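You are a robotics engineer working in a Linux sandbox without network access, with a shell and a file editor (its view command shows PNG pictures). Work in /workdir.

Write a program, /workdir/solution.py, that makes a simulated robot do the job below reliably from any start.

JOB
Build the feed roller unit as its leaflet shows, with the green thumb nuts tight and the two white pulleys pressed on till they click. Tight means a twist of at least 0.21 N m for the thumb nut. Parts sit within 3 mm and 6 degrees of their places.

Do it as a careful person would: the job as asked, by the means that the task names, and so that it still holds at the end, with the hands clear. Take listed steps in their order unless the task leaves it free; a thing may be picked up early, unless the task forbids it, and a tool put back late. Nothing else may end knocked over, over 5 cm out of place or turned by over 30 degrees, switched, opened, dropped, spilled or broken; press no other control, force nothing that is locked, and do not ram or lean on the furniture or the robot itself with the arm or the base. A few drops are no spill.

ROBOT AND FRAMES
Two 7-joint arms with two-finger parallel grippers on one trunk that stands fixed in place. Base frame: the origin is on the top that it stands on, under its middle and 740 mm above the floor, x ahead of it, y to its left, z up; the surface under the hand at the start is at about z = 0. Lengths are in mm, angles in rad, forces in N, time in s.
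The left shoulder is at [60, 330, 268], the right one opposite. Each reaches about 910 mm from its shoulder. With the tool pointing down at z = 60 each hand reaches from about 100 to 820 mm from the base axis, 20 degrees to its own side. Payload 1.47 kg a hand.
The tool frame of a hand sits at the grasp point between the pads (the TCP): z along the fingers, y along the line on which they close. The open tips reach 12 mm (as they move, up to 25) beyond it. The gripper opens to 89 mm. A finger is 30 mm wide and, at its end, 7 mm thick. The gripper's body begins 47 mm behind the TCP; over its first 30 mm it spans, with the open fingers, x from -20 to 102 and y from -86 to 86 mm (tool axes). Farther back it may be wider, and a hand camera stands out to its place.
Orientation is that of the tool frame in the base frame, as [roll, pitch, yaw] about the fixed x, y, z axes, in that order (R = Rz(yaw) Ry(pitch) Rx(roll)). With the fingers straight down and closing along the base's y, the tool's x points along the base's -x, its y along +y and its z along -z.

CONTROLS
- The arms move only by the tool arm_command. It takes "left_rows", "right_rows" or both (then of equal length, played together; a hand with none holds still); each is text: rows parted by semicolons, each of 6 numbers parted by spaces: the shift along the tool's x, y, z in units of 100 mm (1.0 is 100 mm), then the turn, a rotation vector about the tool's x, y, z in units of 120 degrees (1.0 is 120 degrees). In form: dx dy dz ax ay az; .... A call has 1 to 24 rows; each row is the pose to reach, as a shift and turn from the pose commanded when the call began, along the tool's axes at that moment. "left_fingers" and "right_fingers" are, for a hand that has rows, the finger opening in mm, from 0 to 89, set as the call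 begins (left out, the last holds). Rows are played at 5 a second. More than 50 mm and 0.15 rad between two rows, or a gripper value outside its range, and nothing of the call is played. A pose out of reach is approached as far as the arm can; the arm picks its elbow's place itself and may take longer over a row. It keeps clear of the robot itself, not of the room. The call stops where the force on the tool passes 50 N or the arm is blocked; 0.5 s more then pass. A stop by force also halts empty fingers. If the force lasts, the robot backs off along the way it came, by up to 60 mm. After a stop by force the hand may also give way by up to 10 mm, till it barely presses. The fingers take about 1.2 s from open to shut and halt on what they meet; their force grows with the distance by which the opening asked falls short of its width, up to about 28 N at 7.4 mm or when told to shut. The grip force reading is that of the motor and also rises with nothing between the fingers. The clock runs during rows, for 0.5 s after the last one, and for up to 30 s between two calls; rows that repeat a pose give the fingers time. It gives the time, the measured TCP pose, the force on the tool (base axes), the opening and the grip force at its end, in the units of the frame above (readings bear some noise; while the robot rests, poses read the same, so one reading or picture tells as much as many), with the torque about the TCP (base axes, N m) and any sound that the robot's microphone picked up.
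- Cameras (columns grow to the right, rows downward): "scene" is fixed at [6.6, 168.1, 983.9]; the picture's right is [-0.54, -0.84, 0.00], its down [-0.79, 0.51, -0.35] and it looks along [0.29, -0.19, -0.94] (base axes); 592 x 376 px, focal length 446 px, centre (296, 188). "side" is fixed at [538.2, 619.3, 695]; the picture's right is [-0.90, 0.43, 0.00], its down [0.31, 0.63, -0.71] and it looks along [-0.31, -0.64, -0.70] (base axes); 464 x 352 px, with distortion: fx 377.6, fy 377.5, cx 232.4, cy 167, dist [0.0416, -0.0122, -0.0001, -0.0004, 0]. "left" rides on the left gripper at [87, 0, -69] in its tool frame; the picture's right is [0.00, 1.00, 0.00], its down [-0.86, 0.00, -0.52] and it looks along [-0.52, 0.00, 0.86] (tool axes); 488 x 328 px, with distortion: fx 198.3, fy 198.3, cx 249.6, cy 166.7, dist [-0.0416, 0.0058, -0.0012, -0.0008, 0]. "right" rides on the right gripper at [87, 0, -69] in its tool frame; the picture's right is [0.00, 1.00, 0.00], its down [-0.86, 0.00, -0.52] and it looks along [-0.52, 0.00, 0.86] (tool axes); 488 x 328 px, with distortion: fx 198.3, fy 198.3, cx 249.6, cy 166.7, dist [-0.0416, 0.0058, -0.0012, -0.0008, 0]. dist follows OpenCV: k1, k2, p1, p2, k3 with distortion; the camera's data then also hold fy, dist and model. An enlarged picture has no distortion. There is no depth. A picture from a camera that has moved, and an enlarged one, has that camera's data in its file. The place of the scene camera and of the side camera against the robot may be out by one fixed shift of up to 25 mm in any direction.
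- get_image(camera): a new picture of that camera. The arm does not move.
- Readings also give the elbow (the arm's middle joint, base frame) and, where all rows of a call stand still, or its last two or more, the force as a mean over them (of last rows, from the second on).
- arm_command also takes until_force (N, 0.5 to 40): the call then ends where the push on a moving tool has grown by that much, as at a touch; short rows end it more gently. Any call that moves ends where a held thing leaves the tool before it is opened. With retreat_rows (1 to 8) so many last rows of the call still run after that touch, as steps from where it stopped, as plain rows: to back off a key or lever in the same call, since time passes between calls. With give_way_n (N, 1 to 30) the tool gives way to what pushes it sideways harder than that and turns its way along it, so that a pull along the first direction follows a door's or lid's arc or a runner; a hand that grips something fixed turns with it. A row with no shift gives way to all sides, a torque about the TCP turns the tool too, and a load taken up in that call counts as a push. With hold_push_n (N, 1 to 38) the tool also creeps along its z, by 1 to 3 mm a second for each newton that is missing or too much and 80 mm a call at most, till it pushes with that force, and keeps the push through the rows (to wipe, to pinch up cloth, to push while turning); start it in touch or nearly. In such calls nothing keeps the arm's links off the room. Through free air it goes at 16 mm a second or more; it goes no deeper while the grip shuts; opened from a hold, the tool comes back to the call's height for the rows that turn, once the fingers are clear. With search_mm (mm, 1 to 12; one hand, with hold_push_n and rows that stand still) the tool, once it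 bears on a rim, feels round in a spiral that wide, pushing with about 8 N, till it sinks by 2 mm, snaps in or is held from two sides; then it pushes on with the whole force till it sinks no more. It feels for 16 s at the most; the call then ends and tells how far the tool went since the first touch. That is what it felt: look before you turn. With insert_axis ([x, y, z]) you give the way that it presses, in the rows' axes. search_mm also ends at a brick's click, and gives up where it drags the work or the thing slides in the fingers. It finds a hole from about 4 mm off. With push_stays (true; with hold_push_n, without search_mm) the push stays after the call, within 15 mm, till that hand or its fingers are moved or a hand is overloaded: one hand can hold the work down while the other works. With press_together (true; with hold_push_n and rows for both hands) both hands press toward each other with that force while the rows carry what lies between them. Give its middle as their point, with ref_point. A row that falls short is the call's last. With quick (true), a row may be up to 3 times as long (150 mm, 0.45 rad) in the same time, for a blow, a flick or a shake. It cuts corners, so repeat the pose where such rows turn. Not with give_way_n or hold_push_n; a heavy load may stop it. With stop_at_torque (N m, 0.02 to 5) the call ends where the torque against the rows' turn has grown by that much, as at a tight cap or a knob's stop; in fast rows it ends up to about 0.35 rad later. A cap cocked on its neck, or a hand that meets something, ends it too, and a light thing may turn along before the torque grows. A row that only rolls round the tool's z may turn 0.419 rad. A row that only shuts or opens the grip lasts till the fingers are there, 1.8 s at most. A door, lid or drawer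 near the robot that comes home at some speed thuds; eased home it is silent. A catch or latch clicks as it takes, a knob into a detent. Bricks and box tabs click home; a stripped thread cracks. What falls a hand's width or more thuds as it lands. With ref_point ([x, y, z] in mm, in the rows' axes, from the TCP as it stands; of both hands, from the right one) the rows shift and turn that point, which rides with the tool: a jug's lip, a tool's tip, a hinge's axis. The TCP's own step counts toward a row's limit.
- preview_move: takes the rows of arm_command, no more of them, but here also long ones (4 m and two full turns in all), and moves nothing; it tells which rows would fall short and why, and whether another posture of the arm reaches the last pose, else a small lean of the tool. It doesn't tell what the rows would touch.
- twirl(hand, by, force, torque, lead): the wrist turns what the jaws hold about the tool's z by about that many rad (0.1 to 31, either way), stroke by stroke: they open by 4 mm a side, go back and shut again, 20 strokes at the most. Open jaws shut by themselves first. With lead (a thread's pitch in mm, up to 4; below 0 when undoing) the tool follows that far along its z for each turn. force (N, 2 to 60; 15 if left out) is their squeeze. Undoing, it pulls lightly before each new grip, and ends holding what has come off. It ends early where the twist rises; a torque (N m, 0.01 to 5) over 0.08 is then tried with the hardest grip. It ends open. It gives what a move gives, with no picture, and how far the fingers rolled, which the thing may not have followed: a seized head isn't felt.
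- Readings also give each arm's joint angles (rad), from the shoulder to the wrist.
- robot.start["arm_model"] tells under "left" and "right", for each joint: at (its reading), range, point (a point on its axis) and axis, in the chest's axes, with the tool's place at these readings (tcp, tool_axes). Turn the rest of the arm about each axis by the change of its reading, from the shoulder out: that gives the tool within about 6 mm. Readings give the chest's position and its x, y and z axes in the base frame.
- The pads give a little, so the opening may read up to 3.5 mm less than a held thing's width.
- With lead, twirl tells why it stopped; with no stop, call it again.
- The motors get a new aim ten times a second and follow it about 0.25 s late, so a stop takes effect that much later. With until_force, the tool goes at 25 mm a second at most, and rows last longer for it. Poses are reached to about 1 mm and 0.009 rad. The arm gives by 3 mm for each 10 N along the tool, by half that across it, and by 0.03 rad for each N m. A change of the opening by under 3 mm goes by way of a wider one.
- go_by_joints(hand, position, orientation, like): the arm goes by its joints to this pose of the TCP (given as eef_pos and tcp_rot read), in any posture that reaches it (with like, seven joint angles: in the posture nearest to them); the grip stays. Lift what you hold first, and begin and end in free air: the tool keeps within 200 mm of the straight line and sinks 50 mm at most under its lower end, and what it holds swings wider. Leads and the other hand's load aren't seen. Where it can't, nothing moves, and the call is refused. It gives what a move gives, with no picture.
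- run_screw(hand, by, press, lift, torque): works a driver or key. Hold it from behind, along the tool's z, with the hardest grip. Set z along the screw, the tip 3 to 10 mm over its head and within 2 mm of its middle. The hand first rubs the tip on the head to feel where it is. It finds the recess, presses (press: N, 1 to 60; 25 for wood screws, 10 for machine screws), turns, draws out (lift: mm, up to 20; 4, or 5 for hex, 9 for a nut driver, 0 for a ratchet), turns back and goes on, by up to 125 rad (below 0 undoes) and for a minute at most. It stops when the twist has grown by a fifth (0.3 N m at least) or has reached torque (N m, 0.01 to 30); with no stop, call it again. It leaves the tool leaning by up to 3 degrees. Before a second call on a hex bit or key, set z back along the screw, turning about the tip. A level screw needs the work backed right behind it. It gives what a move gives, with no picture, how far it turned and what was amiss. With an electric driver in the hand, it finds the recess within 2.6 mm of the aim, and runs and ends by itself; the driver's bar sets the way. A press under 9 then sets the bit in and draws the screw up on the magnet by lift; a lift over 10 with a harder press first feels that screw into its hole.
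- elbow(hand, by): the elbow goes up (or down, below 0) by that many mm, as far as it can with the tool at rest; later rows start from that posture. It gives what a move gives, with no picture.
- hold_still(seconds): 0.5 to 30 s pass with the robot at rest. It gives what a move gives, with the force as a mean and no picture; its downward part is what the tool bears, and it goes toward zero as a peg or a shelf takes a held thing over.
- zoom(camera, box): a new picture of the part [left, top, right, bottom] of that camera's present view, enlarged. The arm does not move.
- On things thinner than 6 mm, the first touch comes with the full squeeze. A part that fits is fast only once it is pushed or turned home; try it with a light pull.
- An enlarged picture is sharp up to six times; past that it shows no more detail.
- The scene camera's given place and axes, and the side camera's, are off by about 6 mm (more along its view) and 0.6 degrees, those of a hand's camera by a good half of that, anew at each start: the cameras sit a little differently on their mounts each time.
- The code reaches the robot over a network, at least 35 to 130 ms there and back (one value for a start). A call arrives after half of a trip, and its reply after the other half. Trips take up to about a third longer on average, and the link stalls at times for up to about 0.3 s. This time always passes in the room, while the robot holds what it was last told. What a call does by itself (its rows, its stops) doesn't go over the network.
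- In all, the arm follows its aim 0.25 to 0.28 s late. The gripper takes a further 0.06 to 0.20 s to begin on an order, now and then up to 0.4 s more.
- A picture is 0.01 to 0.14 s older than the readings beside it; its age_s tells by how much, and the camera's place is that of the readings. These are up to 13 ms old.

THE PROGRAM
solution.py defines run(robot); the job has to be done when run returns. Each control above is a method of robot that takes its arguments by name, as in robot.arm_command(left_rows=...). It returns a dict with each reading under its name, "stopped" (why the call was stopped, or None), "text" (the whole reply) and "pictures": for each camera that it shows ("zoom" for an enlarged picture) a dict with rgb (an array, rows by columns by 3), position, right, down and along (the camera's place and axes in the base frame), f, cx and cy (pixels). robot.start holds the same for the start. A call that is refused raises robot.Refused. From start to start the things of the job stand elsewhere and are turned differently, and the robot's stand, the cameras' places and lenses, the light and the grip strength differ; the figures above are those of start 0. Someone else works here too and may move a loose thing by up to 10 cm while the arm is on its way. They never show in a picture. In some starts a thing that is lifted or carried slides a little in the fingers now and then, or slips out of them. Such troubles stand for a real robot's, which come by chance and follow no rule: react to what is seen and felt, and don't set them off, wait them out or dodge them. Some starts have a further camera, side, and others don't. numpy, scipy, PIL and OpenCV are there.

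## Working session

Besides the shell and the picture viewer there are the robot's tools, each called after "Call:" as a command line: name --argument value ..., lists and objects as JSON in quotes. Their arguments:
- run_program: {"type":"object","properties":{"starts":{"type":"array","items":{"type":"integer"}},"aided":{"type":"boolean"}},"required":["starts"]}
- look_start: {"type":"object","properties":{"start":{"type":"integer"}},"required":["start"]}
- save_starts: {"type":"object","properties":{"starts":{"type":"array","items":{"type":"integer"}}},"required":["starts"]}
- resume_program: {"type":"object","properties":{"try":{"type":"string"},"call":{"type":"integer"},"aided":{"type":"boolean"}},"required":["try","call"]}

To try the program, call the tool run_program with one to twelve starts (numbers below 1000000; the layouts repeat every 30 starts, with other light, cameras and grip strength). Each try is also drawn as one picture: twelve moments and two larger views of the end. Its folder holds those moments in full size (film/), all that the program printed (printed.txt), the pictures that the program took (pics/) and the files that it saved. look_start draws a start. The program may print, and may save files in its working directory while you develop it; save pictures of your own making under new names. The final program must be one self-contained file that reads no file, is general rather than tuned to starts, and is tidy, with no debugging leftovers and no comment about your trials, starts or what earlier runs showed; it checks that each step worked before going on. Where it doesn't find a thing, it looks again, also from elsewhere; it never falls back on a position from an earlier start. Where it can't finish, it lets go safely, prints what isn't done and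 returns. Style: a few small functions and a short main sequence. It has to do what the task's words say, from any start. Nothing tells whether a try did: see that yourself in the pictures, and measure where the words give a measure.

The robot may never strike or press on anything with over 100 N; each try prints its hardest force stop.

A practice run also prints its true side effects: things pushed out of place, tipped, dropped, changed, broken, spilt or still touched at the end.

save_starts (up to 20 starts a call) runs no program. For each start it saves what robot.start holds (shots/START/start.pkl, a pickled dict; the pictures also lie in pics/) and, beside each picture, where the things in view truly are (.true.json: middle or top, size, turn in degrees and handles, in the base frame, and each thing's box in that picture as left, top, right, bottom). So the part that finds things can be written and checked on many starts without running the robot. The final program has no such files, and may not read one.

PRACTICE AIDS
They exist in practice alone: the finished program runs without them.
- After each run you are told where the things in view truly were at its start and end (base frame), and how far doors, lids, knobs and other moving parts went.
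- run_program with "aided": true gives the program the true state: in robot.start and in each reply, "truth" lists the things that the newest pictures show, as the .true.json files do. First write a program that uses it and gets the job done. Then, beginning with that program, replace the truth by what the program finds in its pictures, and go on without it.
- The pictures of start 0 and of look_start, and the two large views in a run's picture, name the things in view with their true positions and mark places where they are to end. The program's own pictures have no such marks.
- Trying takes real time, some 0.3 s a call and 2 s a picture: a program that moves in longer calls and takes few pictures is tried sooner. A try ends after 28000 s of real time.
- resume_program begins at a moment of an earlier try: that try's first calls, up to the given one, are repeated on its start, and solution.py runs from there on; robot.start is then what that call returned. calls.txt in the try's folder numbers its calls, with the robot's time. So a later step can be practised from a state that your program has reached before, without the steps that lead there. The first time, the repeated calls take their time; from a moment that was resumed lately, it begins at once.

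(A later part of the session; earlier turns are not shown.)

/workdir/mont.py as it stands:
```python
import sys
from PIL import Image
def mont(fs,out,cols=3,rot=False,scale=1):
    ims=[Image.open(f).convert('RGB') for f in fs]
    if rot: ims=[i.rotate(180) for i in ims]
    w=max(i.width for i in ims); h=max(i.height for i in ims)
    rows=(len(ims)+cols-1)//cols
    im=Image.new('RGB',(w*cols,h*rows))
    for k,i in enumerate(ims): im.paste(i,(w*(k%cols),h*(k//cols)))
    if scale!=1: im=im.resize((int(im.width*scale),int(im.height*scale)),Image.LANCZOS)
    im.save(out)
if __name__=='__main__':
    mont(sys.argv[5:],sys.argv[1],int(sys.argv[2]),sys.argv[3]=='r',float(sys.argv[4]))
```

View /workdir/runs/017_start2/film.png

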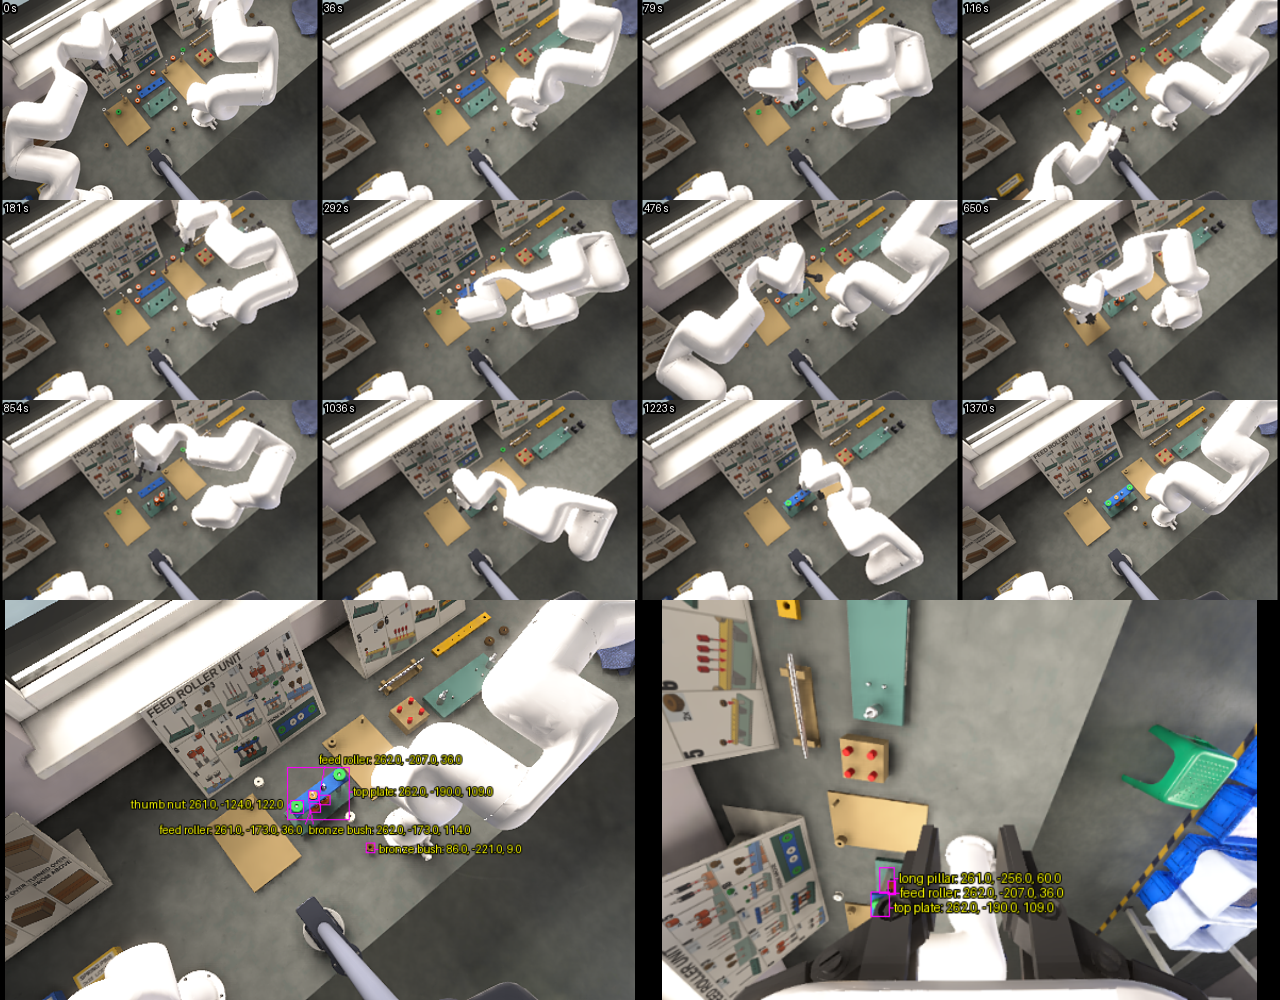

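```bash
cd /workdir; awk '/>> fit/{f=1} f' runs/017_start2/log.txt | grep -vE '^  #|direct_grip|^== fit' | cut -c1-210 | sed 's/ ax\[[^]]*\]//g; s/  */ /g' | grep -v '^>> bring' | head -190
```

```text
>> fit bronze bush 17.00
>> take bush [105.8 6.9 9.7] t0/97 s0.81 grip 2.7 left pitch 0 tool [105.8 6.9 36.7] tilt 0 yaw 0 held [ 0. 0. 27.]
 fits take [bush [107.2 5.4 9.7] t0/97 s0.80]
== take -> [ 0.3 -0. 27.1] cpu0 #188
 fits in_hand [bush [ 262.4 -174. 43.1] t0/97 s0.76 | bush [ 259.5 -171.4 39.3] t0/-31 s0.68]
== in_hand left bronze bush [ 0.3 -0. 27.1] -> [ 1.1 0.1 27.3] cpu0 #192
== bring -> 2.06 cpu0 #194
 fits height_error [bush [ 261.1 -173.8 13.3] t0/99 s0.90]
== height_error left bronze bush [ 262.1 -173.9 14.5] -> -1.18 cpu0 #199
HEIGHT bronze bush -1.175979060528304
>> fit bronze bush -17.00
>> take bush [ 103.1 -154.6 8.6] t0/-175 s0.86 grip 2.9 left pitch 0 tool [ 103.1 -154.6 35.6] tilt 0 yaw 168 held [ 0. 0. 27.]
 fits take [bush [ 102.8 -154.3 8.6] t0/-175 s0.88]
== take -> [-0.4 0. 26.9] cpu0 #207
 fits in_hand [bush [ 261.5 -207.8 44.8] t0/-115 s0.25 | bush [ 261.6 -203.9 50.8] t0/100 s0.28]
== in_hand left bronze bush [-0.4 0. 26.9] -> [-0.4 0. 26.9] cpu0 #211
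== bring -> 0.47 cpu0 #214
 fits height_error [bush [ 261.1 -207.7 12.9] t0/98 s0.90]
== height_error left bronze bush [ 262.2 -207.9 14.5] -> -1.54 cpu0 #219
HEIGHT bronze bush -1.5355140744426894
>> fit roller shaft 17.00
>> take shaft [381.5 -47.4 75.1] t0/-47 s0.68 grip 0.6 left pitch 0 tool [381.5 -47.4 107.3] tilt 0 yaw -48 held [ 0. 0. 32.2]
 fits take [shaft [382.4 -49.3 75.1] t0/-47 s0.65]
== take -> [-0.6 -0. 31.8] cpu0 #227
 fits in_hand [shaft [ 262.2 -174.6 108.3] t0/-131 s0.53 | shaft [ 264.7 -171.5 105.1] t2/55 s0.60]
== in_hand left roller shaft [-0.6 -0. 31.8] -> [-4. -1.1 35.1] cpu0 #231
== bring -> -1.46 cpu0 #233
 fits height_error [shaft [ 261.1 -174.6 70.6] t0/44 s0.58]
== height_error left roller shaft [ 262.1 -173.9 71.7] -> -1.09 cpu0 #238
HEIGHT roller shaft -1.0894517857822734
>> fit roller shaft -17.00
>> take shaft [ 381.4 -331.2 74.5] t0/98 s0.72 grip 1.7 right pitch 0 tool [ 381.4 -331.2 106.7] tilt 0 yaw 96 held [ 0. 0. 32.2]
 fits take [shaft [ 381.7 -331.6 74.5] t0/98 s0.73]
== take -> [-0.1 -0. 31.1] cpu0 #248
 fits in_hand [shaft [ 262.2 -206.4 109.6] t0/87 s0.56 | shaft [ 262.3 -211. 103.9] t1/87 s0.54]
== in_hand right roller shaft [-0.1 -0. 31.1] -> [-0. -0.2 31.1] cpu0 #252
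== bring -> 0.56 cpu0 #254
 fits height_error [shaft [ 260.6 -206.4 70. ] t0/114 s0.69]
== height_error right roller shaft [ 261.6 -206.3 72.9] -> -2.89 cpu0 #259
HEIGHT roller shaft -2.8940300029855877
>> fit feed roller 17.00
>> take roller [ 424.4 -417. 11.2] t0/96 s0.83 grip 10.2 right pitch 0 tool [ 424.4 -417. 38.1] tilt 0 yaw 48 held [ 0. 0. 26.9]
 fits take [roller [ 424.8 -416.7 11.2] t0/96 s0.83]
== take -> [-0.1 -0. 27.2] cpu0 #267
 fits in_hand [roller [ 262. -172.1 168.5] t0/84 s0.75 | roller [ 262. -174.6 165.8] t1/89 s0.70]
== in_hand right feed roller [-0.1 -0. 27.2] -> [ 0.1 0.2 27.3] cpu0 #271
== bring -> 30.73 cpu1 #274
 fits height_error [roller [ 260.6 -172.7 34.3] t0/20 s0.74]
== height_error right feed roller [ 261.6 -172.3 35.9] -> -1.58 cpu0 #279
HEIGHT feed roller -1.5808145086431935
>> fit feed roller -17.00
>> take roller [ 423.2 -268.6 10.7] t0/-145 s0.93 grip 11.0 right pitch 0 tool [ 423.2 -268.6 34.6] tilt 0 yaw -36 held [ 0. 0. 23.9]
 fits take [roller [ 423.3 -268.7 10.7] t0/-145 s0.86]
== take -> [ 0.3 -0. 23.5] cpu0 #287
 fits in_hand [roller [ 261. -206.4 169.2] t0/161 s0.70 | roller [ 260.4 -203.7 166.3] t1/-82 s0.75]
== in_hand right feed roller [ 0.3 -0. 23.5] -> [-2.2 -0.1 26.6] cpu0 #291
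== bring -> 37.11 cpu1 #294
 fits height_error [roller [ 260.6 -207. 33.3] t0/46 s0.70]
== height_error right feed roller [ 261.6 -206.3 35.9] -> -2.62 cpu0 #299
HEIGHT feed roller -2.6193881344691405
>> fit short sleeve 17.00
>> take sleeve [ 74.6 -93.4 14.3] t0/125 s0.63 grip 2.9 right pitch 0 tool [ 74.6 -93.4 42.6] tilt 0 yaw -24 held [ 0. 0. 28.3]
 fits take [sleeve [ 74. -91.4 14.3] t0/125 s0.90]
== take -> [-0.2 -0. 28.2] cpu0 #307
 fits in_hand [sleeve [ 261.1 -171.6 172.7] t0/12 s0.79 | sleeve [ 261.1 -175.5 167.2] t2/-84 s0.72]
== in_hand right short sleeve [-0.2 -0. 28.2] -> [ 0.7 0.1 28.2] cpu0 #311
== bring -> 3.04 cpu0 #314
 fits height_error [sleeve [ 260.6 -172.2 60.4] t0/109 s0.77]
== height_error right short sleeve [ 261.6 -172.3 61.9] -> -1.53 cpu0 #319
HEIGHT short sleeve -1.5254593962919287
>> fit short sleeve -17.00
>> restage sleeve [ 152.4 -525.7 15.2] t0/148 s0.88
>> take sleeve [ 152.4 -525.7 15.2] t0/148 s0.88 grip 0.9 right pitch 10 tool [ 155.3 -529. 43.2] tilt 10 yaw -48 held [ 0.5 0. 28.3]
 fits take [sleeve [ 152.5 -526.2 15.2] t0/148 s0.92]
== take -> [ 1.2 -0. 28.2] cpu0 #327
 fits in_hand [sleeve [260.7 -10.6 42.7] t0/35 s0.79 | sleeve [256.4 -10.7 39.3] t1/170 s0.59]
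== in_hand right short sleeve [ 1.2 -0. 28.2] -> [ 1.3 -0.5 28.2] cpu0 #331
== bring -> 0.22 cpu0 #333
 fits examine sleeve [260.4 -11. 22.5] t0/59 s0.89
== examine sleeve [260. -10.9 23. ] t0/0 s1.00 -> sleeve [260.4 -11. 22.5] t0/64 s0.89 cpu1 #340
>> search [260. -10.94 23. ]
== search -> None cpu0 #340
== restage -> True cpu5 #340
>> fit short sleeve -17.00
>> take sleeve [260.4 -11. 22.5] t0/64 s0.89 grip 3.2 right pitch 0 tool [260.5 -11. 50.8] tilt 0 yaw 60 held [ 0. 0. 28.3]
 fits take [sleeve [260.3 -11.1 22.5] t0/64 s0.94]
== take -> [-0.3 0. 28.4] cpu0 #348
 fits in_hand [sleeve [ 261.5 -207. 173.3] t0/-92 s0.76 | sleeve [ 261.6 -209.2 170.5] t1/-91 s0.72]
== in_hand right short sleeve [-0.3 0. 28.4] -> [-0.9 -0.2 28.3] cpu0 #352
== bring -> 4.06 cpu1 #355
 fits height_error [sleeve [ 260.6 -206.2 60.1] t0/-179 s0.78]
== height_error right short sleeve [ 261.6 -206.3 61.9] -> -1.83 cpu0 #360
HEIGHT short sleeve -1.8264245044804497
>> fit feed roller 17.00
>> take roller [ 401.6 -151.8 10.9] t0/-37 s0.86 grip 2.4 right pitch 0 tool [ 401.6 -151.8 38.8] tilt 0 yaw 48 held [ 0. 0. 27.9]
 fits take [roller [ 401.7 -151.6 10.9] t0/-37 s0.84]
== take -> [ 0.5 0. 27.7] cpu0 #368
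 fits in_hand [roller [ 261.3 -172.3 168.9] t0/1 s0.73 | roller [ 261.4 -175. 166.2] t1/79 s0.72]
== in_hand right feed roller [ 0.5 0. 27.7] -> [ 0.3 -0.2 27.9] cpu0 #372
== bring -> -0.11 cpu0 #374
 fits height_error [roller [ 260.6 -172.5 85.4] t0/-30 s0.76]
== height_error right feed roller [ 261.6 -172.3 87.9] -> -2.49 cpu0 #379
HEIGHT feed roller -2.486168560912418
>> fit feed roller -17.00
>> take roller [ 342. -101.1 10.4] t0/6 s0.58 grip 3.0 right pitch 0 tool [ 342.1 -101.1 34.3] tilt 0 yaw 93 held [ 0. 0. 23.9]
 fits take [roller [ 342.1 -101.2 10.4] t0/6 s0.86]
== take -> [ 0.8 0. 23.5] cpu0 #387
 fits in_hand [roller [ 260.9 -207.3 168.6] t0/126 s0.73 | roller [ 261. -209.2 166.8] t1/96 s0.77]
== in_hand right feed roller [ 0.8 0. 23.5] -> [ 0.1 -0.2 23.7] cpu0 #391
== bring -> 0.01 cpu0 #393
 fits height_error [roller [ 260.7 -206.4 85. ] t0/-9 s0.79]
== height_error right feed roller [ 261.6 -206.3 87.9] -> -2.95 cpu0 #398
HEIGHT feed roller -2.945814984909191
>> fit long pillar 66.00
>> take pillar [ 381.5 -443.2 51.7] t0/46 s0.86 grip 1.0 right pitch 0 tool [ 381.5 -443.2 99. ] tilt 0 yaw 48 held [ 0. 0. 47.3]
 fits take [pillar [ 381.8 -443.2 51.7] t0/46 s0.89]
== take -> [ 0.2 0. 47.7] cpu0 #406
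 fits in_hand [pillar [ 261.6 -123.4 191.1] t0/23 s0.71 | pillar [ 261.5 -126.5 187.7] t2/-89 s0.66]
== in_hand right long pillar [ 0.2 0. 47.7] -> [-0.3 0.1 47.7] cpu0 #410
== bring -> -0.29 cpu0 #413
 fits height_error [pillar [ 260.5 -123.3 57. ] t0/-177 s0.65]
== height_error right long pillar [ 261.6 -123.3 59.9] -> -2.90 cpu0 #418
HEIGHT long pillar -2.898690703639332
>> fit long pillar -66.00
>> take pillar [381.9 63. 50.6] t0/24 s0.89 grip 1.4 left pitch 0 tool [382. 63. 97.9] tilt 0 yaw 24 held [ 0. 0. 47.3]
 fits take [pillar [382. 63.1 50.6] t0/24 s0.92]
== take -> [ 0.2 0. 47. ] cpu0 #428
 fits in_hand [pillar [ 262.3 -257.7 189.1] t0/98 s0.51 | pillar [ 261.7 -253.2 183.3] t1/91 s0.47]
== in_hand left long pillar [ 0.2 0. 47. ] -> [ 0.8 -0.6 47. ] cpu0 #432
== bring -> -0.10 cpu1 #435
 fits height_error [pillar [ 261.2 -256.7 60.2] t0/20 s0.59]
== height_error left long pillar [ 262.2 -256.9 58.7] -> 1.53 cpu0 #440
HEIGHT long pillar 1.5275671075143293
>> fit top plate 0.00
>> take plate [ 358.3 -209.6 4.5] t0/-5 s0.76 grip 3.9 left pitch 0 tool [ 358.4 -209.6 27.7] tilt 0 yaw -92 held [ 0. 0. 23.1]
 fits take [plate [ 358.9 -212.4 4.5] t0/-5 s0.63]
== take -> [ 0.9 -0. 22.8] cpu0 #448
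!! bring the top plate is not in the fingers
!! fit the top plate is not in the fingers
>> search [ 357.7 -211. 196. ]
== hints_in [] 450 -> [plate [ 360. -210. 5.] t0/0 s0.85] cpu3 #454
 fits examine plate [ 359.8 -210.2 4.3] t0/-5 s0.81
== examine plate [ 360. -210. 5.] t0/0 s0.85 -> plate [ 359.8 -210.2 4.3] t0/1 s0.80 cpu1 #458
== search -> None cpu4 #458
>> fit top plate 0.00
>> take plate [ 359.8 -210.2 4.3] t0/1 s0.80 grip 4.0 right pitch 0 tool [ 359.8 -210.2 27.4] tilt 0 yaw 88 held [ 0. 0. 23.1]
 fits take [plate [ 359.7 -210.4 4.3] t0/1 s0.63]
== take -> [-0.3 0. 23.3] cpu0 #466
 fits in_hand [plate [ 261.9 -188.5 163.1] t0/47 s0.65 | plate [ 262.1 -191.9 159.5] t1/87 s0.39]
== in_hand right top plate [-0.3 0. 23.3] -> [ 0.4 -0. 23.2] cpu0 #470
== bring -> -0.47 cpu0 #472
 fits height_error [plate [ 260.7 -189.3 106.6] t0/-43 s0.46]
== height_error right top plate [ 261.6 -189.3 108.9] -> -2.32 cpu0 #477
HEIGHT top plate -2.321525128923298
>> fit thumb nut 66.00
>> take nut [352. 15.8 15.6] t0/-53 s0.77 grip 1.7 right pitch 0 tool [352. 15.8 40.6] tilt 0 yaw 132 held [ 0. 0. 24.9]
 fits take [nut [351.9 15.7 15.6] t0/-53 s0.79]
== take -> [-0.2 0. 24.4] cpu0 #485
 fits in_hand [nut [ 261.8 -122.1 155.2] t0/149 s0.79 | nut [ 260.7 -119.9 152.9] t1/-70 s0.74]
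== in_hand right thumb nut [-0.2 0. 24.4] -> [-1. -0.1 24.3] cpu0 #489
== bring -> 7.28 cpu0 #491
clock: 973.9
left_eef_pos: [130.1, 679.7, 400.0]
left_tcp_rot: [-3.138, -0.002, 1.4]
left_force: [0.2, 0.5, 0.3]
left_mean force: [-0.02, -0.04, -0.05]
left_wrist_torque: [0.01, 0.0, -0.03]
left_grip_width: 12.1
left_finger_force: 0.2
left_joint angles: [-1.323, -0.38, -0.035, 1.922, -0.017, 1.599, 0.042]
left_elbow: [43.2, 270.5, 560.9]
right_eef_pos: [261.6, -123.9, 150.2]
right_tcp_rot: [3.133, 0.003, -2.718]
right_force: [0.5, 0.1, 0.4]
right_mean force: [0.02, -0.19, 0.05]
right_wrist_torque: [-0.01, 0.01, -0.02]
right_grip_width: 44.4
right_finger_force: 0.2
right_joint angles: [-0.068, -0.791, 0.838, 2.737, 0.648, 1.091, 2.981]
right_elbow: [-118.3, -278.3, 497.0]
chest position: [-0.1, -0.1, 268.0]
chest axes: [[1.0, 0.0, 0.0], [0.0, 1.0, 0.0], [0.0, 0.0, 1.0]]
fingers rolled: 17.279
strokes: 7
clock: 1035.5
left_eef_pos: [130.1, 679.7, 400.0]
left_tcp_rot: [-3.138, -0.002, 1.4]
left_force: [0.0, -0.3, -1.3]
left_mean force: [-0.19, -0.16, -0.08]
left_wrist_torque: [0.01, 0.01, 0.0]
```

```bash
cd /workdir; grep -E 'twirl' runs/017_start2/log.txt | cut -c1-900; grep -E '#(49[0-9]|54[0-9]) ' runs/017_start2/log.txt | grep -v twirl | cut -c1-260; tail -12 runs/017_start2/log.txt | cut -c1-250
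```

```text
  #492 twirl hand=right by=31 force=15 torque=0.3 lead=1.25 -> t974 p [261.6, -123.9, 150.2] F [0.5, 0.1, 0.4] T [-0.01, 0.01, -0.02] w 44.4 0.2  {'fingers rolled': 17.279, 'strokes': 7}
  #493 twirl hand=right by=31 force=15 torque=0.3 lead=1.25 -> t1036 p [261.1, -124.1, 146.5] F [-0.8, 0.4, -1.4] T [-0.01, 0.02, -0.03] w 44.4 0.1  {'fingers rolled': 15.708, 'strokes': 6}
  #494 twirl hand=right by=31 force=15 torque=0.3 lead=1.25 -> t1071 p [261.7, -124.0, 145.2] F [-0.2, -0.1, 0.6] T [-0.02, -0.01, -0.05] w 44.4 0.0 the twist at the wrist rose to the torque asked for {'fingers rolled': 4.957, 'strokes': 4}
  #514 twirl hand=right by=31 force=15 torque=0.3 lead=1.25 -> t1160 p [261.7, -255.5, 151.0] F [0.4, -0.9, 1.7] T [0.01, 0.01, 0.0] w 44.9 0.1  {'fingers rolled': 17.628, 'strokes': 7}
  #515 twirl hand=right by=31 force=15 torque=0.3 lead=1.25 -> t1223 p [261.2, -255.5, 146.4] F [1.1, -0.1, 0.8] T [0.02, 0.01, 0.02] w 44.9 0.0  {'fingers rolled': 15.708, 'strokes': 6}
  #516 twirl hand=right by=31 force=15 torque=0.3 lead=1.25 -> t1290 p [261.0, -255.1, 143.8] F [-0.4, -0.7, 0.3] T [0.01, 0.0, 0.0] w 44.9 0.1 the twist at the wrist rose to the torque asked for {'fingers rolled': 7.383, 'strokes': 8}
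  #490 arm_command until_force=6 right_rows=3:[ 0.84  0.1  16.06  0.   -0.01 -0.  ] -> t910 p [261.3, -124.1, 162.7] F [0.6, 0.4, -0.5] T [0.0, -0.01, -0.02] w 29.4 27.0  
  #491 arm_command until_force=5 right_rows=6:[ 0.  0. 17.  0.  0.  0.] -> t911 p [261.7, -124.2, 153.5] F [-0.5, -1.5, 0.3] T [0.02, 0.04, -0.01] w 29.4 28.0 stopped in row 6: F changed by as much as was asked; the commanded pose now lies on the row's line, a
  #495 arm_command right_rows=1:[0. 0. 0. 0. 0. 0.] right_fingers=37.6 -> t1072 p [261.7, -124.0, 145.2] F [-0.7, 0.5, -0.5] T [0.01, -0.01, 0.01] w 37.2 0.0  
  #496 arm_command right_rows=4:[  0.21  -0.17 -30.     0.     0.     0.  ] -> t1073 p [262.3, -124.5, 175.4] F [0.3, 0.4, -0.7] T [0.03, 0.04, 0.0] w 37.2 0.1  
  #497 arm_command right_rows=1:[  0.14  -0.11 -19.38   0.     0.     0.  ] -> t1074 p [261.8, -123.9, 194.5] F [0.2, 0.0, 0.3] T [0.01, 0.04, 0.0] w 37.2 0.1  
  #498 go_by_joints hand=right position=[ 282.49 -122.5   300.97] orientation=[3.14 0.21 0.  ] -> t1076 p [282.3, -122.5, 300.8] F [0.4, -0.4, 0.4] T [0.01, -0.04, -0.01] w 37.2 0.1  
  #499 zoom camera=right box=[203  80 298 144]
  #540 zoom camera=right box=[203  78 297 141]
  #541 arm_command right_rows=2:[ -6.89   0.   -32.43   0.     0.     0.  ] -> t1331 p [281.8, -171.1, 330.7] F [0.4, -0.2, 0.1] T [0.03, 0.02, 0.02] w 29.6 0.0  
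  #542 go_by_joints hand=right position=[ 130. -680.  400.] orientation=[-3.14  0.   -1.4 ] -> t1334 p [130.0, -680.2, 400.4] F [-0.3, -0.2, 0.1] T [0.03, 0.0, -0.03] w 29.6 0.0  
  #543 go_by_joints hand=left position=[  93.12 -217.51  280.34] orientation=[3.14 0.35 0.63] REFUSED it found no way there; nothing moved
  #544 arm_command left_rows=1:[0. 0. 0. 0. 0. 0.] left_fingers=24.1 -> t1335 p [130.1, 679.7, 400.0] F [0.6, -0.7, 0.2] T [0.04, -0.02, 0.02] w 24.1 0.1  
  #545 go_by_joints hand=left position=[  88.9  -218.33  280.36] orientation=[3.14 0.35 1.05] REFUSED it found no way there; nothing moved
  #546 arm_command left_rows=1:[0. 0. 0. 0. 0. 0.] left_fingers=36.1 -> t1341 p [130.1, 679.7, 399.9] F [0.1, -0.5, -0.2] T [0.02, -0.01, 0.01] w 35.9 0.0  
  #547 go_by_joints hand=left position=[  93.95 -218.95  247.59] orientation=[-3.14 -0.35 -2.72] REFUSED it found no way there; nothing moved
  #548 arm_command left_rows=1:[0. 0. 0. 0. 0. 0.] left_fingers=47.9 -> t1346 p [130.1, 679.7, 399.9] F [0.1, -0.5, -0.6] T [0.01, -0.03, 0.01] w 48.1 0.0  
  #549 go_by_joints hand=left position=[  90.3  -219.56  324.29] orientation=[3.14 0.7  0.63] REFUSED it found no way there; nothing moved
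>> search [130.1 679.8 399.9]
== search -> None cpu0 #553
>> fit bronze bush -17.00
== direct_grip bush [  86.7 -222.2    8.8] t0/-160 s0.87 bronze bush -17.00 [0] -> None cpu0 #553
>> restage bush [  86.7 -222.2    8.8] t0/-160 s0.87
>> take bush [  86.7 -222.2    8.8] t0/-160 s0.87 grip 3.1 left pitch -30 tool [  86.5 -222.    37.9] tilt 30 yaw -48 held [-14.4   0.   25.4]
  #554 go_by_joints hand=left position=[  86.51 -222.04  258.3 ] orientation=[-3.14 -0.52 -0.84] REFUSED it found no way there; nothing moved
!! take the left arm cannot get over the bronze bush
!! restage the left arm cannot get over the bronze bush
!! fit the left arm cannot get over the bronze bush
>> search [130.1 679.8 399.9]
== search -> None cpu0 #554
```

```bash
cd /workdir; awk '/>> fit/{f=1} f' runs/017_start0/log.txt | grep -E '^(>> take|   fits (in_hand|height)|== bring|!!)' | cut -c1-150 | sed 's/ ax\[[^]]*\]//g; s/  */ /g' | head -70
```

```text
>> take bush [297.9 302.8 16.9] t0/56 s0.89 grip 3.2 left pitch 0 tool [297.9 302.8 43.9] tilt 0 yaw -120 held [ 0. 0. 27.]
 fits in_hand [bush [264.9 28.9 44.3] t0/74 s0.64 | bush [261.2 31.8 38.8] t0/104 s0.52]
== bring -> 0.06 cpu0 #199
 fits height_error [bush [260.9 28. 13.2] t0/-114 s0.90]
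>> take bush [ 446.2 -189.5 9.8] t0/132 s0.90 grip 2.9 left pitch 0 tool [ 446.2 -189.5 36.8] tilt 0 yaw -12 held [ 0. 0. 27.]
 fits in_hand [bush [261.7 -7. 44. ] t0/-130 s0.28 | bush [261.9 -2.5 49.3] t0/-150 s0.26]
== bring -> 0.86 cpu0 #219
 fits height_error [bush [261. -5.4 11.7] t0/-84 s0.87]
>> take shaft [ 381.3 -132.4 74.9] t0/-177 s0.71 grip 0.6 left pitch 0 tool [ 381.2 -132.4 107.1] tilt 0 yaw 0 held [ 0. 0. 32.2]
 fits in_hand [shaft [261.6 30.3 109.6] t1/-133 s0.45 | shaft [263.8 33.4 105.8] t1/56 s0.54]
== bring -> -2.00 cpu0 #238
 fits height_error [shaft [261. 28.1 70.7] t0/167 s0.66]
>> take shaft [362.7 215.9 74.3] t0/161 s0.59 grip 0.7 left pitch 0 tool [362.6 215.9 106.5] tilt 0 yaw -24 held [ 0. 0. 32.2]
 fits in_hand [shaft [262.4 -4.7 109.5] t0/-116 s0.54 | shaft [262.5 -2.5 109.6] t0/100 s0.46]
== bring -> 0.02 cpu0 #257
 fits height_error [shaft [261. -5.4 69.2] t0/127 s0.60]
>> take roller [ 367.8 -182.4 18.5] t0/42 s0.92 grip 10.4 left pitch 0 tool [ 367.8 -182.4 42.4] tilt 0 yaw -96 held [ 0. 0. 23.9]
 fits in_hand [roller [261.8 27.8 168.2] t0/55 s0.64 | roller [263. 30.4 165.4] t1/-108 s0.79]
== bring -> 37.00 cpu1 #277
 fits height_error [roller [261. 27.5 33.6] t0/77 s0.43]
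>> take roller [ 119.9 -153.6 10.8] t0/-99 s0.88 grip 10.2 left pitch 0 tool [ 119.9 -153.6 34.7] tilt 0 yaw 168 held [ 0. 0. 23.9]
 fits in_hand [roller [261.5 -4.7 168.5] t1/87 s0.60 | roller [261.8 -1.7 165.8] t1/-88 s0.78]
== bring -> 33.71 cpu1 #297
 fits height_error [roller [261. -6.2 32.2] t0/37 s0.69]
>> take sleeve [168.7 10.3 15. ] t0/160 s0.96 grip 2.8 left pitch 0 tool [168.6 10.3 43.3] tilt 0 yaw -60 held [ 0. 0. 28.3]
 fits in_hand [sleeve [262.8 27.1 171.9] t0/-116 s0.75 | sleeve [264.3 30.1 167.7] t1/67 s0.77]
== bring -> 3.38 cpu1 #317
 fits height_error [sleeve [260.9 28.6 60.1] t0/164 s0.75]
>> take sleeve [336.7 -1.8 15.2] t0/-174 s0.79 grip 3.0 left pitch 0 tool [336.7 -1.8 43.5] tilt 0 yaw -0 held [ 0. 0. 28.3]
 fits in_hand [sleeve [261.5 -4.4 173.1] t0/-83 s0.66 | sleeve [261.7 -1.8 170.1] t1/87 s0.73]
== bring -> 3.10 cpu0 #337
 fits height_error [sleeve [261. -6.7 58.7] t0/-33 s0.54]
>> take roller [425.2 297.2 10.4] t0/-5 s0.77 grip 1.0 left pitch 0 tool [425.2 297.2 34.3] tilt 0 yaw 12 held [ 0. 0. 23.9]
!! take the feed roller is not where it was
!! fit the feed roller is not where it was
>> take roller [ 90.8 -75.5 10.1] t0/67 s0.93 grip 1.0 left pitch 0 tool [ 90.8 -75.5 34.1] tilt 0 yaw -84 held [ 0. 0. 23.9]
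 fits in_hand [roller [261.6 27.9 168.3] t0/95 s0.66 | roller [261.7 30.8 165.5] t1/-91 s0.73]
== bring -> -0.44 cpu0 #368
 fits height_error [roller [260.9 27.5 85.8] t0/71 s0.67]
>> take roller [451.4 369.6 9.6] t0/3 s0.74 grip 1.2 left pitch 0 tool [451.4 369.6 33.6] tilt 0 yaw -0 held [ 0. 0. 23.9]
 fits in_hand [roller [263.7 -3.6 166.6] t0/-114 s0.76 | roller [263.7 -2.2 165.3] t1/-95 s0.77]
== bring -> -0.76 cpu0 #387
 fits height_error [roller [261. -7.1 84.9] t0/-42 s0.75]
>> take pillar [349.9 327.1 51.1] t0/23 s0.84 grip 0.9 left pitch 0 tool [349.9 327.1 98.4] tilt 0 yaw 24 held [ 0. 0. 47.3]
 fits in_hand [pillar [261.8 79. 191.4] t1/81 s0.60 | pillar [261.8 80.5 190.5] t0/59 s0.68]
== bring -> -1.01 cpu0 #407
 fits height_error [pillar [261. 77.1 58.4] t0/166 s0.69]
>> take pillar [ 381.3 -244.5 52.2] t0/-33 s0.89 grip 1.4 left pitch 0 tool [ 381.3 -244.5 99.5] tilt 0 yaw -36 held [ 0. 0. 47.3]
 fits in_hand [pillar [263. -54.5 190.2] t0/115 s0.41 | pillar [263.2 -50.4 184.9] t1/97 s0.39]
 fits in_hand [pillar [249.3 -56.4 189.8] t1/-54 s0.45 | pillar [249.3 -59.4 183.4] t0/-33 s0.55]
 fits in_hand [pillar [275. -42.2 184.8] t2/36 s0.46 | pillar [275.3 -38.6 183.5] t2/51 s0.55]
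== bring -> 1.08 cpu1 #451
 fits height_error [pillar [263. -54.4 54.5] t0/-42 s0.27 | pillar [263.1 -54.5 55.9] t0/-42 s0.26]
>> take nut [385.7 1. 9.7] t13/-166 s0.73 grip 3.2 left pitch -10 tool [381.9 3. 35.2] tilt 9 yaw -122 held [-0.5 0. 25.9]
 fits in_hand [nut [139.9 -87.3 26.5] t0/-70 s0.48 | nut [136.8 -87.2 20. ] t0/-3 s0.48]
== bring -> 0.08 cpu0 #472
>> take plate [417.1 0.6 4.3] t0/140 s0.71 grip 3.4 left pitch 0 tool [417. 0.6 27.4] tilt 0 yaw -75 held [ 0. 0. 23.1]
 fits in_hand [plate [262.9 11.7 160.8] t0/-109 s0.61 | plate [262.7 13.1 159.1] t1/-95 s0.51]
 fits in_hand [plate [263.2 10.4 157.8] t0/52 s0.60 | plate [263.2 12.2 155.8] t1/-83 s0.49]
 fits in_hand [plate [262.3 13.8 158.2] t0/-113 s0.61 | plate [262.2 16.2 155.5] t1/-93 s0.43]
!! bring the top plate does not go in
!! fit the top plate does not go in
!! fit no top plate is to be found
!! search the right arm cannot get out of the way
```

```bash
cd /workdir; grep -E '#(42[2-9]|43[0-9]|44[0-9]|45[01]) ' runs/017_start0/log.txt | sed 's/; the commanded pose now.*//' | cut -c1-330; python3 mont.py v/a.png 4 r 0.8 runs/017_start0/0{211,230,270,290,423,426,192,360}*_in_hand.jpg 2>/dev/null; ls runs/017_start0/*in_hand.jpg | tr '\n' ' '
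```

```text
  #422 go_by_joints hand=left position=[262.04 -55.52 259.32] orientation=[ 3.14  0.   -1.57] -> t840 p [261.9, -55.2, 259.0] F [0.4, 0.3, 0.1] T [-0.02, -0.03, -0.01] w 15.7 27.8  
  #423 arm_command left_rows=2:[ 0.  0. 21.  0.  0.  0.] -> t841 p [263.1, -54.8, 238.3] F [0.3, 0.5, -0.7] T [-0.05, -0.01, 0.05] w 15.7 28.0  
  #424 zoom camera=left box=[159 126 338 246]
  #425 arm_command until_force=6 left_rows=2:[-0.15 -0.2  15.99 -0.   -0.2  -0.  ] -> t842 p [262.4, -54.8, 222.3] F [0.1, -0.3, -1.3] T [0.0, -0.03, -0.02] w 15.7 27.8  
  #426 arm_command until_force=5 left_rows=24:[ 0.24 -0.   70.77  0.    0.    0.  ] -> t848 p [261.7, -56.5, 151.1] F [-2.8, -1.3, 1.9] T [0.0, -0.01, 0.03] w 15.7 28.3  
  #427 arm_command until_force=5 left_rows=15:[ 0.15 -0.   44.23  0.    0.    0.  ] -> t851 p [261.9, -56.3, 122.5] F [-0.8, -1.5, 1.3] T [0.02, 0.04, 0.01] w 15.7 27.4 stopped in row 12: F changed by as much as was asked
  #428 arm_command hold_push_n=10 search_mm=3 insert_axis=[ 0.01 -0.    1.  ] left_rows=1:[0. 0. 0. 0. 0. 0.] -> t868 p [261.2, -56.9, 121.0] F [-2.9, -0.1, 1.2] T [0.04, 0.09, -0.02] w 15.7 27.9 stopped in row 1: it sank and bears again, or is held from two sides; the commanded pose is now the measured o {'the left tool went si
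  #429 arm_command until_force=5 left_rows=5:[ 0.07 -0.05 13.67  0.    0.    0.  ] -> t869 p [261.2, -56.9, 121.0] F [-0.4, 0.3, 0.6] T [0.01, 0.0, 0.03] w 15.7 28.0 stopped in row 3: F changed by as much as was asked
  #430 arm_command hold_push_n=10 search_mm=3 insert_axis=[ 0. -0.  1.] left_rows=1:[0. 0. 0. 0. 0. 0.] -> t884 p [248.6, -56.7, 119.4] F [0.6, -4.8, 2.4] T [-0.13, -0.05, -0.03] w 15.7 28.3  {'the left tool went since the first touch': [-12.3, 0.3, -1.7]}
  #431 arm_command until_force=5 left_rows=5:[-0.06  0.07 12.07  0.    0.    0.  ] -> t886 p [249.1, -56.4, 119.9] F [1.0, -2.7, -1.1] T [-0.07, -0.05, -0.01] w 15.7 28.1 stopped in row 3: F changed by as much as was asked
  #432 arm_command hold_push_n=10 search_mm=3 insert_axis=[-0.  0.  1.] left_rows=1:[0. 0. 0. 0. 0. 0.] -> t892 p [249.8, -57.8, 118.4] F [-1.5, 0.0, 0.3] T [-0.01, 0.02, 0.02] w 15.7 27.7 stopped in row 1: it sank and bears again, or is held from two sides; the commanded pose is now the measured o {'the left tool went since the
  #433 arm_command until_force=5 left_rows=4:[ 0.19 -0.06 11.07  0.    0.    0.  ] -> t893 p [249.8, -57.9, 118.4] F [0.0, 0.4, -0.1] T [-0.01, 0.01, -0.01] w 15.7 28.3 stopped in row 3: F changed by as much as was asked
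  #434 arm_command left_rows=15:[  -2.04    0.67 -119.91    0.      0.      0.  ] -> t897 p [249.5, -57.7, 237.9] F [0.0, 0.5, 0.5] T [0.03, 0.0, 0.02] w 15.7 27.5  
  #435 zoom camera=left box=[159 125 338 246]
  #436 arm_command until_force=6 left_rows=3:[ -4.92 -12.11   9.59   0.3    0.2   -1.03] -> t898 p [262.0, -53.1, 229.5] F [0.4, -0.5, -1.3] T [-0.02, 0.01, -0.01] w 15.7 27.7  
  #437 arm_command until_force=5 left_rows=24:[ 0.96 -0.01 70.76  0.    0.    0.  ] -> t904 p [261.1, -53.3, 158.1] F [-0.3, 0.8, -0.3] T [0.01, -0.01, -0.01] w 15.7 27.3  
  #438 arm_command until_force=5 left_rows=15:[ 0.6  -0.01 44.23  0.    0.    0.  ] -> t905 p [262.3, -53.1, 151.4] F [0.2, -0.1, 1.0] T [0.05, 0.02, -0.02] w 15.7 28.3 stopped in row 5: F changed by as much as was asked
  #439 arm_command hold_push_n=10 search_mm=4 insert_axis=[0.01 0.   1.  ] left_rows=1:[0. 0. 0. 0. 0. 0.] -> t912 p [268.3, -50.1, 142.8] F [0.2, 0.8, 1.2] T [-0.03, 0.01, -0.01] w 15.7 28.0 stopped in row 1: it sank and bears again, or is held from two sides; the commanded pose is now the measured o {'the left tool went since 
  #440 arm_command until_force=5 left_rows=10:[ 0.14 -0.4  29.04  0.    0.    0.  ] -> t913 p [268.4, -50.0, 142.7] F [0.6, -0.8, 1.0] T [0.01, 0.01, 0.02] w 15.7 28.1 stopped in row 2: F changed by as much as was asked
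  #441 arm_command hold_push_n=10 search_mm=4 insert_axis=[ 0.   -0.02  1.  ] left_rows=1:[0. 0. 0. 0. 0. 0.] -> t921 p [269.1, -44.6, 118.5] F [0.6, 1.0, 1.3] T [0.06, 0.01, 0.01] w 15.7 27.8 stopped in row 1: it sank and bears again, or is held from two sides; the commanded pose is now the measured o {'the left tool went since
  #442 arm_command until_force=5 left_rows=2:[-0.02 -0.1   4.75  0.    0.    0.  ] -> t922 p [269.1, -44.9, 118.5] F [-0.3, 0.7, 0.2] T [0.03, 0.0, -0.03] w 15.7 28.4 stopped in row 2: F changed by as much as was asked
  #443 arm_command hold_push_n=10 search_mm=4 insert_axis=[-0.   -0.02  1.  ] left_rows=1:[0. 0. 0. 0. 0. 0.] -> t938 p [278.0, -41.5, 116.0] F [-1.5, 1.4, 7.3] T [0.14, 0.16, -0.03] w 15.7 28.1  {'the left tool went since the first touch': [8.7, 3.8, -2.4]}
  #444 arm_command left_rows=17:[   1.16    3.17 -128.71    0.      0.      0.  ] -> t942 p [276.3, -39.6, 239.3] F [-0.2, 0.4, -0.1] T [-0.02, -0.03, 0.0] w 15.7 28.2  
  #445 zoom camera=left box=[161 119 336 236]
  #446 arm_command until_force=6 left_rows=4:[17.01 14.41 15.25  1.38 -1.66 -4.49] -> t944 p [260.6, -56.6, 224.5] F [0.6, 0.8, -0.7] T [0.01, -0.09, -0.03] w 15.7 28.2  
  #447 arm_command until_force=5 left_rows=24:[ 1.48 -0.   70.75  0.    0.    0.  ] -> t949 p [262.5, -56.3, 155.2] F [0.5, -0.3, -0.4] T [-0.01, 0.01, 0.01] w 15.7 28.0  
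  #448 arm_command until_force=5 left_rows=15:[ 0.92 -0.   44.22  0.    0.    0.  ] -> t951 p [261.3, -55.9, 151.6] F [-0.9, 0.0, 0.0] T [0.01, 0.02, 0.03] w 15.7 27.8 stopped in row 3: F changed by as much as was asked
  #449 arm_command hold_push_n=10 search_mm=5 insert_axis=[0.02 0.   1.  ] left_rows=1:[0. 0. 0. 0. 0. 0.] -> t960 p [267.9, -50.5, 143.1] F [0.8, 0.4, 0.3] T [-0.01, 0.02, -0.02] w 15.7 28.1 stopped in row 1: it sank and bears again, or is held from two sides; the commanded pose is now the measured o {'the left tool went since 
  #450 arm_command until_force=5 left_rows=10:[ 0.53 -0.24 28.08  0.    0.    0.  ] -> t961 p [267.9, -50.3, 143.1] F [0.7, 0.7, 0.8] T [-0.02, 0.01, -0.01] w 15.7 28.1 stopped in row 2: F changed by as much as was asked
  #451 arm_command hold_push_n=10 search_mm=5 insert_axis=[ 0.02 -0.01  1.  ] left_rows=1:[0. 0. 0. 0. 0. 0.] -> t973 p [268.8, -43.8, 116.1] F [-0.6, 0.3, 1.7] T [0.04, -0.02, 0.0] w 15.7 27.9 stopped in row 1: it sank and bears again, or is held from two sides; the commanded pose is now the measured o {'the left tool went sinc
runs/017_start0/0196_in_hand.jpg runs/017_start0/0216_in_hand.jpg runs/017_start0/0236_in_hand.jpg runs/017_start0/0255_in_hand.jpg runs/017_start0/0274_in_hand.jpg runs/017_start0/0294_in_hand.jpg runs/017_start0/0314_in_hand.jpg runs/017_start0/0334_in_hand.jpg runs/017_start0/0366_in_hand.jpg runs/017_start0/0385_in_hand.jpg runs/017_start0/0404_in_hand.jpg runs/017_start0/0424_in_hand.jpg runs/017_start0/0435_in_hand.jpg runs/017_start0/0445_in_hand.jpg runs/017_start0/0470_in_hand.jpg runs/017_start0/0491_in_hand.jpg runs/017_start0/0496_in_hand.jpg runs/017_start0/0501_in_hand.jpg 
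```

```bash
cd /workdir; python3 mont.py v/a.png 4 r 0.8 runs/017_start0/0{196,216,236,274,366,385,424,491}_in_hand.jpg; grep -hE 'left the tool|heard' runs/01[4-7]*/log.txt | cut -c1-330 | head; grep -E '#(44[5-9]|45[01]) ' runs/017_start2/log.txt | cut -c1-250;  grep -E '#(18[6-9]|19[0-9]) ' runs/017_start0/log.txt | cut -c1-200
```

```text
  #109 go_by_joints hand=left position=[262.61  27.24 205.84] orientation=[-3.14 -0.    1.57] -> t179 p [307.2, 61.7, 208.8] F [0.6, 0.8, 0.9] T [-0.02, 0.06, 0.0] w 0.2 22.5 stopped: the held thing left the tool; the commanded pose is now the measured one {'heard': 'thud', 'stopped (left hand)': 'the held thing left the tool; t
  #169 arm_command left_rows=6:[   0.      0.   -159.37    0.      0.      0.  ] -> t286 p [338.0, -0.4, 229.4] F [0.4, -0.4, 0.0] T [-0.01, 0.02, -0.04] w 0.0 9.8  {'heard': 'thud'}
  #171 go_by_joints hand=left position=[262.98  -8.98 213.47] orientation=[ 3.14 -0.   -1.57] -> t287 p [337.2, -0.8, 229.6] F [0.1, -0.1, 0.4] T [0.03, -0.02, 0.0] w 0.0 23.0 stopped: the held thing left the tool; the commanded pose is now the measured one {'stopped (left hand)': 'the held thing left the tool; the commanded pos
  #357 arm_command left_rows=5:[  -0.04    0.   -132.85    0.      0.      0.  ] -> t572 p [113.8, -59.1, 194.6] F [-0.9, -0.9, -0.1] T [0.0, -0.03, 0.0] w 0.1 22.3 stopped in row 5: the held thing left the tool; the commanded pose is now the measured one {'heard': 'thud', 'stopped in row 5 (left hand)': 'the held thing left the
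  #449 arm_command left_rows=5:[  -0.02    0.43 -143.19    0.      0.      0.  ] -> t836 p [357.7, -211.0, 196.0] F [-0.4, 0.1, 0.5] T [0.0, 0.02, 0.02] w 0.2 23.0 stopped in row 5: the held thing left the tool; the commanded pose is now the measured one {'stopped in row 5 (left hand)': 'the held thing left the tool; the command
  #445 arm_command until_force=6 left_rows=3:[ 2.81 -0.71 30.    0.    0.    0.  ] -> t830 p [358.5, -211.8, 47.0] F [0.4, -0.1, 0.2] T [0.03, -0.01, 0.03] w 48.2 0.1  
  #446 arm_command until_force=6 left_rows=4:[ 0. -0. 20.  0.  0.  0.] -> t831 p [358.6, -211.5, 27.4] F [0.3, -0.3, 0.0] T [0.0, -0.02, -0.02] w 48.2 0.0  
  #447 arm_command left_rows=1:[0. 0. 0. 0. 0. 0.] left_fingers=0.0 -> t833 p [358.7, -211.3, 27.0] F [0.2, 0.2, 0.3] T [-0.09, -0.05, 0.0] w 40.1 27.1  
  #448 arm_command left_rows=4:[ -0.   0. -25.   0.   0.   0.] -> t834 p [359.0, -212.0, 52.7] F [-0.3, 0.1, -1.4] T [0.01, 0.0, -0.02] w 40.1 27.6  
  #449 arm_command left_rows=5:[  -0.02    0.43 -143.19    0.      0.      0.  ] -> t836 p [357.7, -211.0, 196.0] F [-0.4, 0.1, 0.5] T [0.0, 0.02, 0.02] w 0.2 23.0 stopped in row 5: the held thing left the tool; the commanded pose is now the measured
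  #450 arm_command left_rows=1:[0. 0. 0. 0. 0. 0.] left_fingers=12.2 -> t838 p [357.7, -211.0, 196.0] F [0.0, -0.3, -0.4] T [-0.02, -0.03, 0.0] w 12.1 0.1  
  #451 arm_command left_rows=5:[   0.54    0.06 -134.      0.      0.      0.  ] -> t839 p [356.8, -212.0, 328.6] F [0.2, 0.1, -1.3] T [-0.01, -0.02, 0.0] w 12.1 0.0  
  #186 arm_command left_rows=5:[-0.06 -0.   87.67  0.    0.    0.  ] -> t450 p [299.7, 302.1, 94.0] F [0.5, -0.4, 0.2] T [-0.04, 0.0, -0.02] w 89.0 0.2  
  #187 arm_command left_rows=1:[0. 0. 0. 0. 0. 0.] left_fingers=30.0 -> t452 p [299.3, 302.1, 93.6] F [0.0, 0.2, 0.0] T [0.04, -0.01, -0.01] w 29.9 0.0  
  #188 zoom camera=left box=[198 130 303 200]
  #189 arm_command until_force=6 left_rows=3:[-0.08  0.05 30.    0.    0.    0.  ] -> t454 p [298.5, 303.1, 63.9] F [0.0, -0.5, -0.8] T [0.01, 0.0, 0.0] w 29.9 0.0  
  #190 arm_command until_force=6 left_rows=4:[-0.01 -0.   20.    0.    0.    0.  ] -> t455 p [298.4, 303.3, 44.8] F [0.0, 0.0, -0.2] T [0.0, -0.03, 0.01] w 29.9 0.1  
  #191 arm_command left_rows=1:[0. 0. 0. 0. 0. 0.] left_fingers=0.0 -> t456 p [298.3, 303.3, 44.8] F [0.3, 0.0, 0.3] T [0.01, 0.02, 0.0] w 20.9 28.1  
  #192 arm_command left_rows=4:[  0.02  -0.   -25.     0.     0.     0.  ] -> t458 p [298.1, 302.7, 69.7] F [-0.2, -0.2, -0.1] T [-0.02, 0.01, -0.01] w 20.9 27.3  
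  #193 arm_command left_rows=5:[   0.1     0.01 -137.48    0.      0.      0.  ] -> t460 p [296.3, 304.1, 208.1] F [-0.4, 0.5, 0.4] T [0.05, -0.04, -0.02] w 20.9 27.3  
  #194 go_by_joints hand=left position=[261.57  28.5  206.42] orientation=[ 3.14  0.   -0.73] -> t463 p [261.4, 28.6, 206.3] F [0.8, -0.4, 0.3] T [-0.01, -0.02, 0.03] w 20.9 28.0  
  #195 arm_command left_rows=7:[  0.    0.  134.1   0.    0.    0. ] -> t465 p [263.9, 29.3, 72.2] F [0.7, -0.4, 0.4] T [0.03, -0.02, -0.02] w 20.9 27.6  
  #196 zoom camera=left box=[178 157 318 250]
  #197 arm_command until_force=6 left_rows=3:[-0.44  0.49 15.99  0.01 -0.1   0.  ] -> t467 p [261.2, 29.5, 55.9] F [0.3, -0.6, -0.7] T [0.01, 0.04, 0.01] w 20.9 27.3  
  #198 arm_command until_force=5 left_rows=5:[ 0.02  0.   12.5   0.    0.    0.  ] -> t468 p [260.5, 28.4, 50.7] F [-1.7, -0.1, -0.9] T [-0.04, 0.02, 0.02] w 20.9 27.5 stopped in row 4: F changed by a
  #199 arm_command hold_push_n=10 search_mm=3 insert_axis=[-0. -0.  1.] left_rows=1:[0. 0. 0. 0. 0. 0.] -> t476 p [259.7, 27.7, 42.9] F [-0.1, 1.5, 1.1] T [0.03, -0.01, 0.02] w 20.9 27.6 stopped in ro
```

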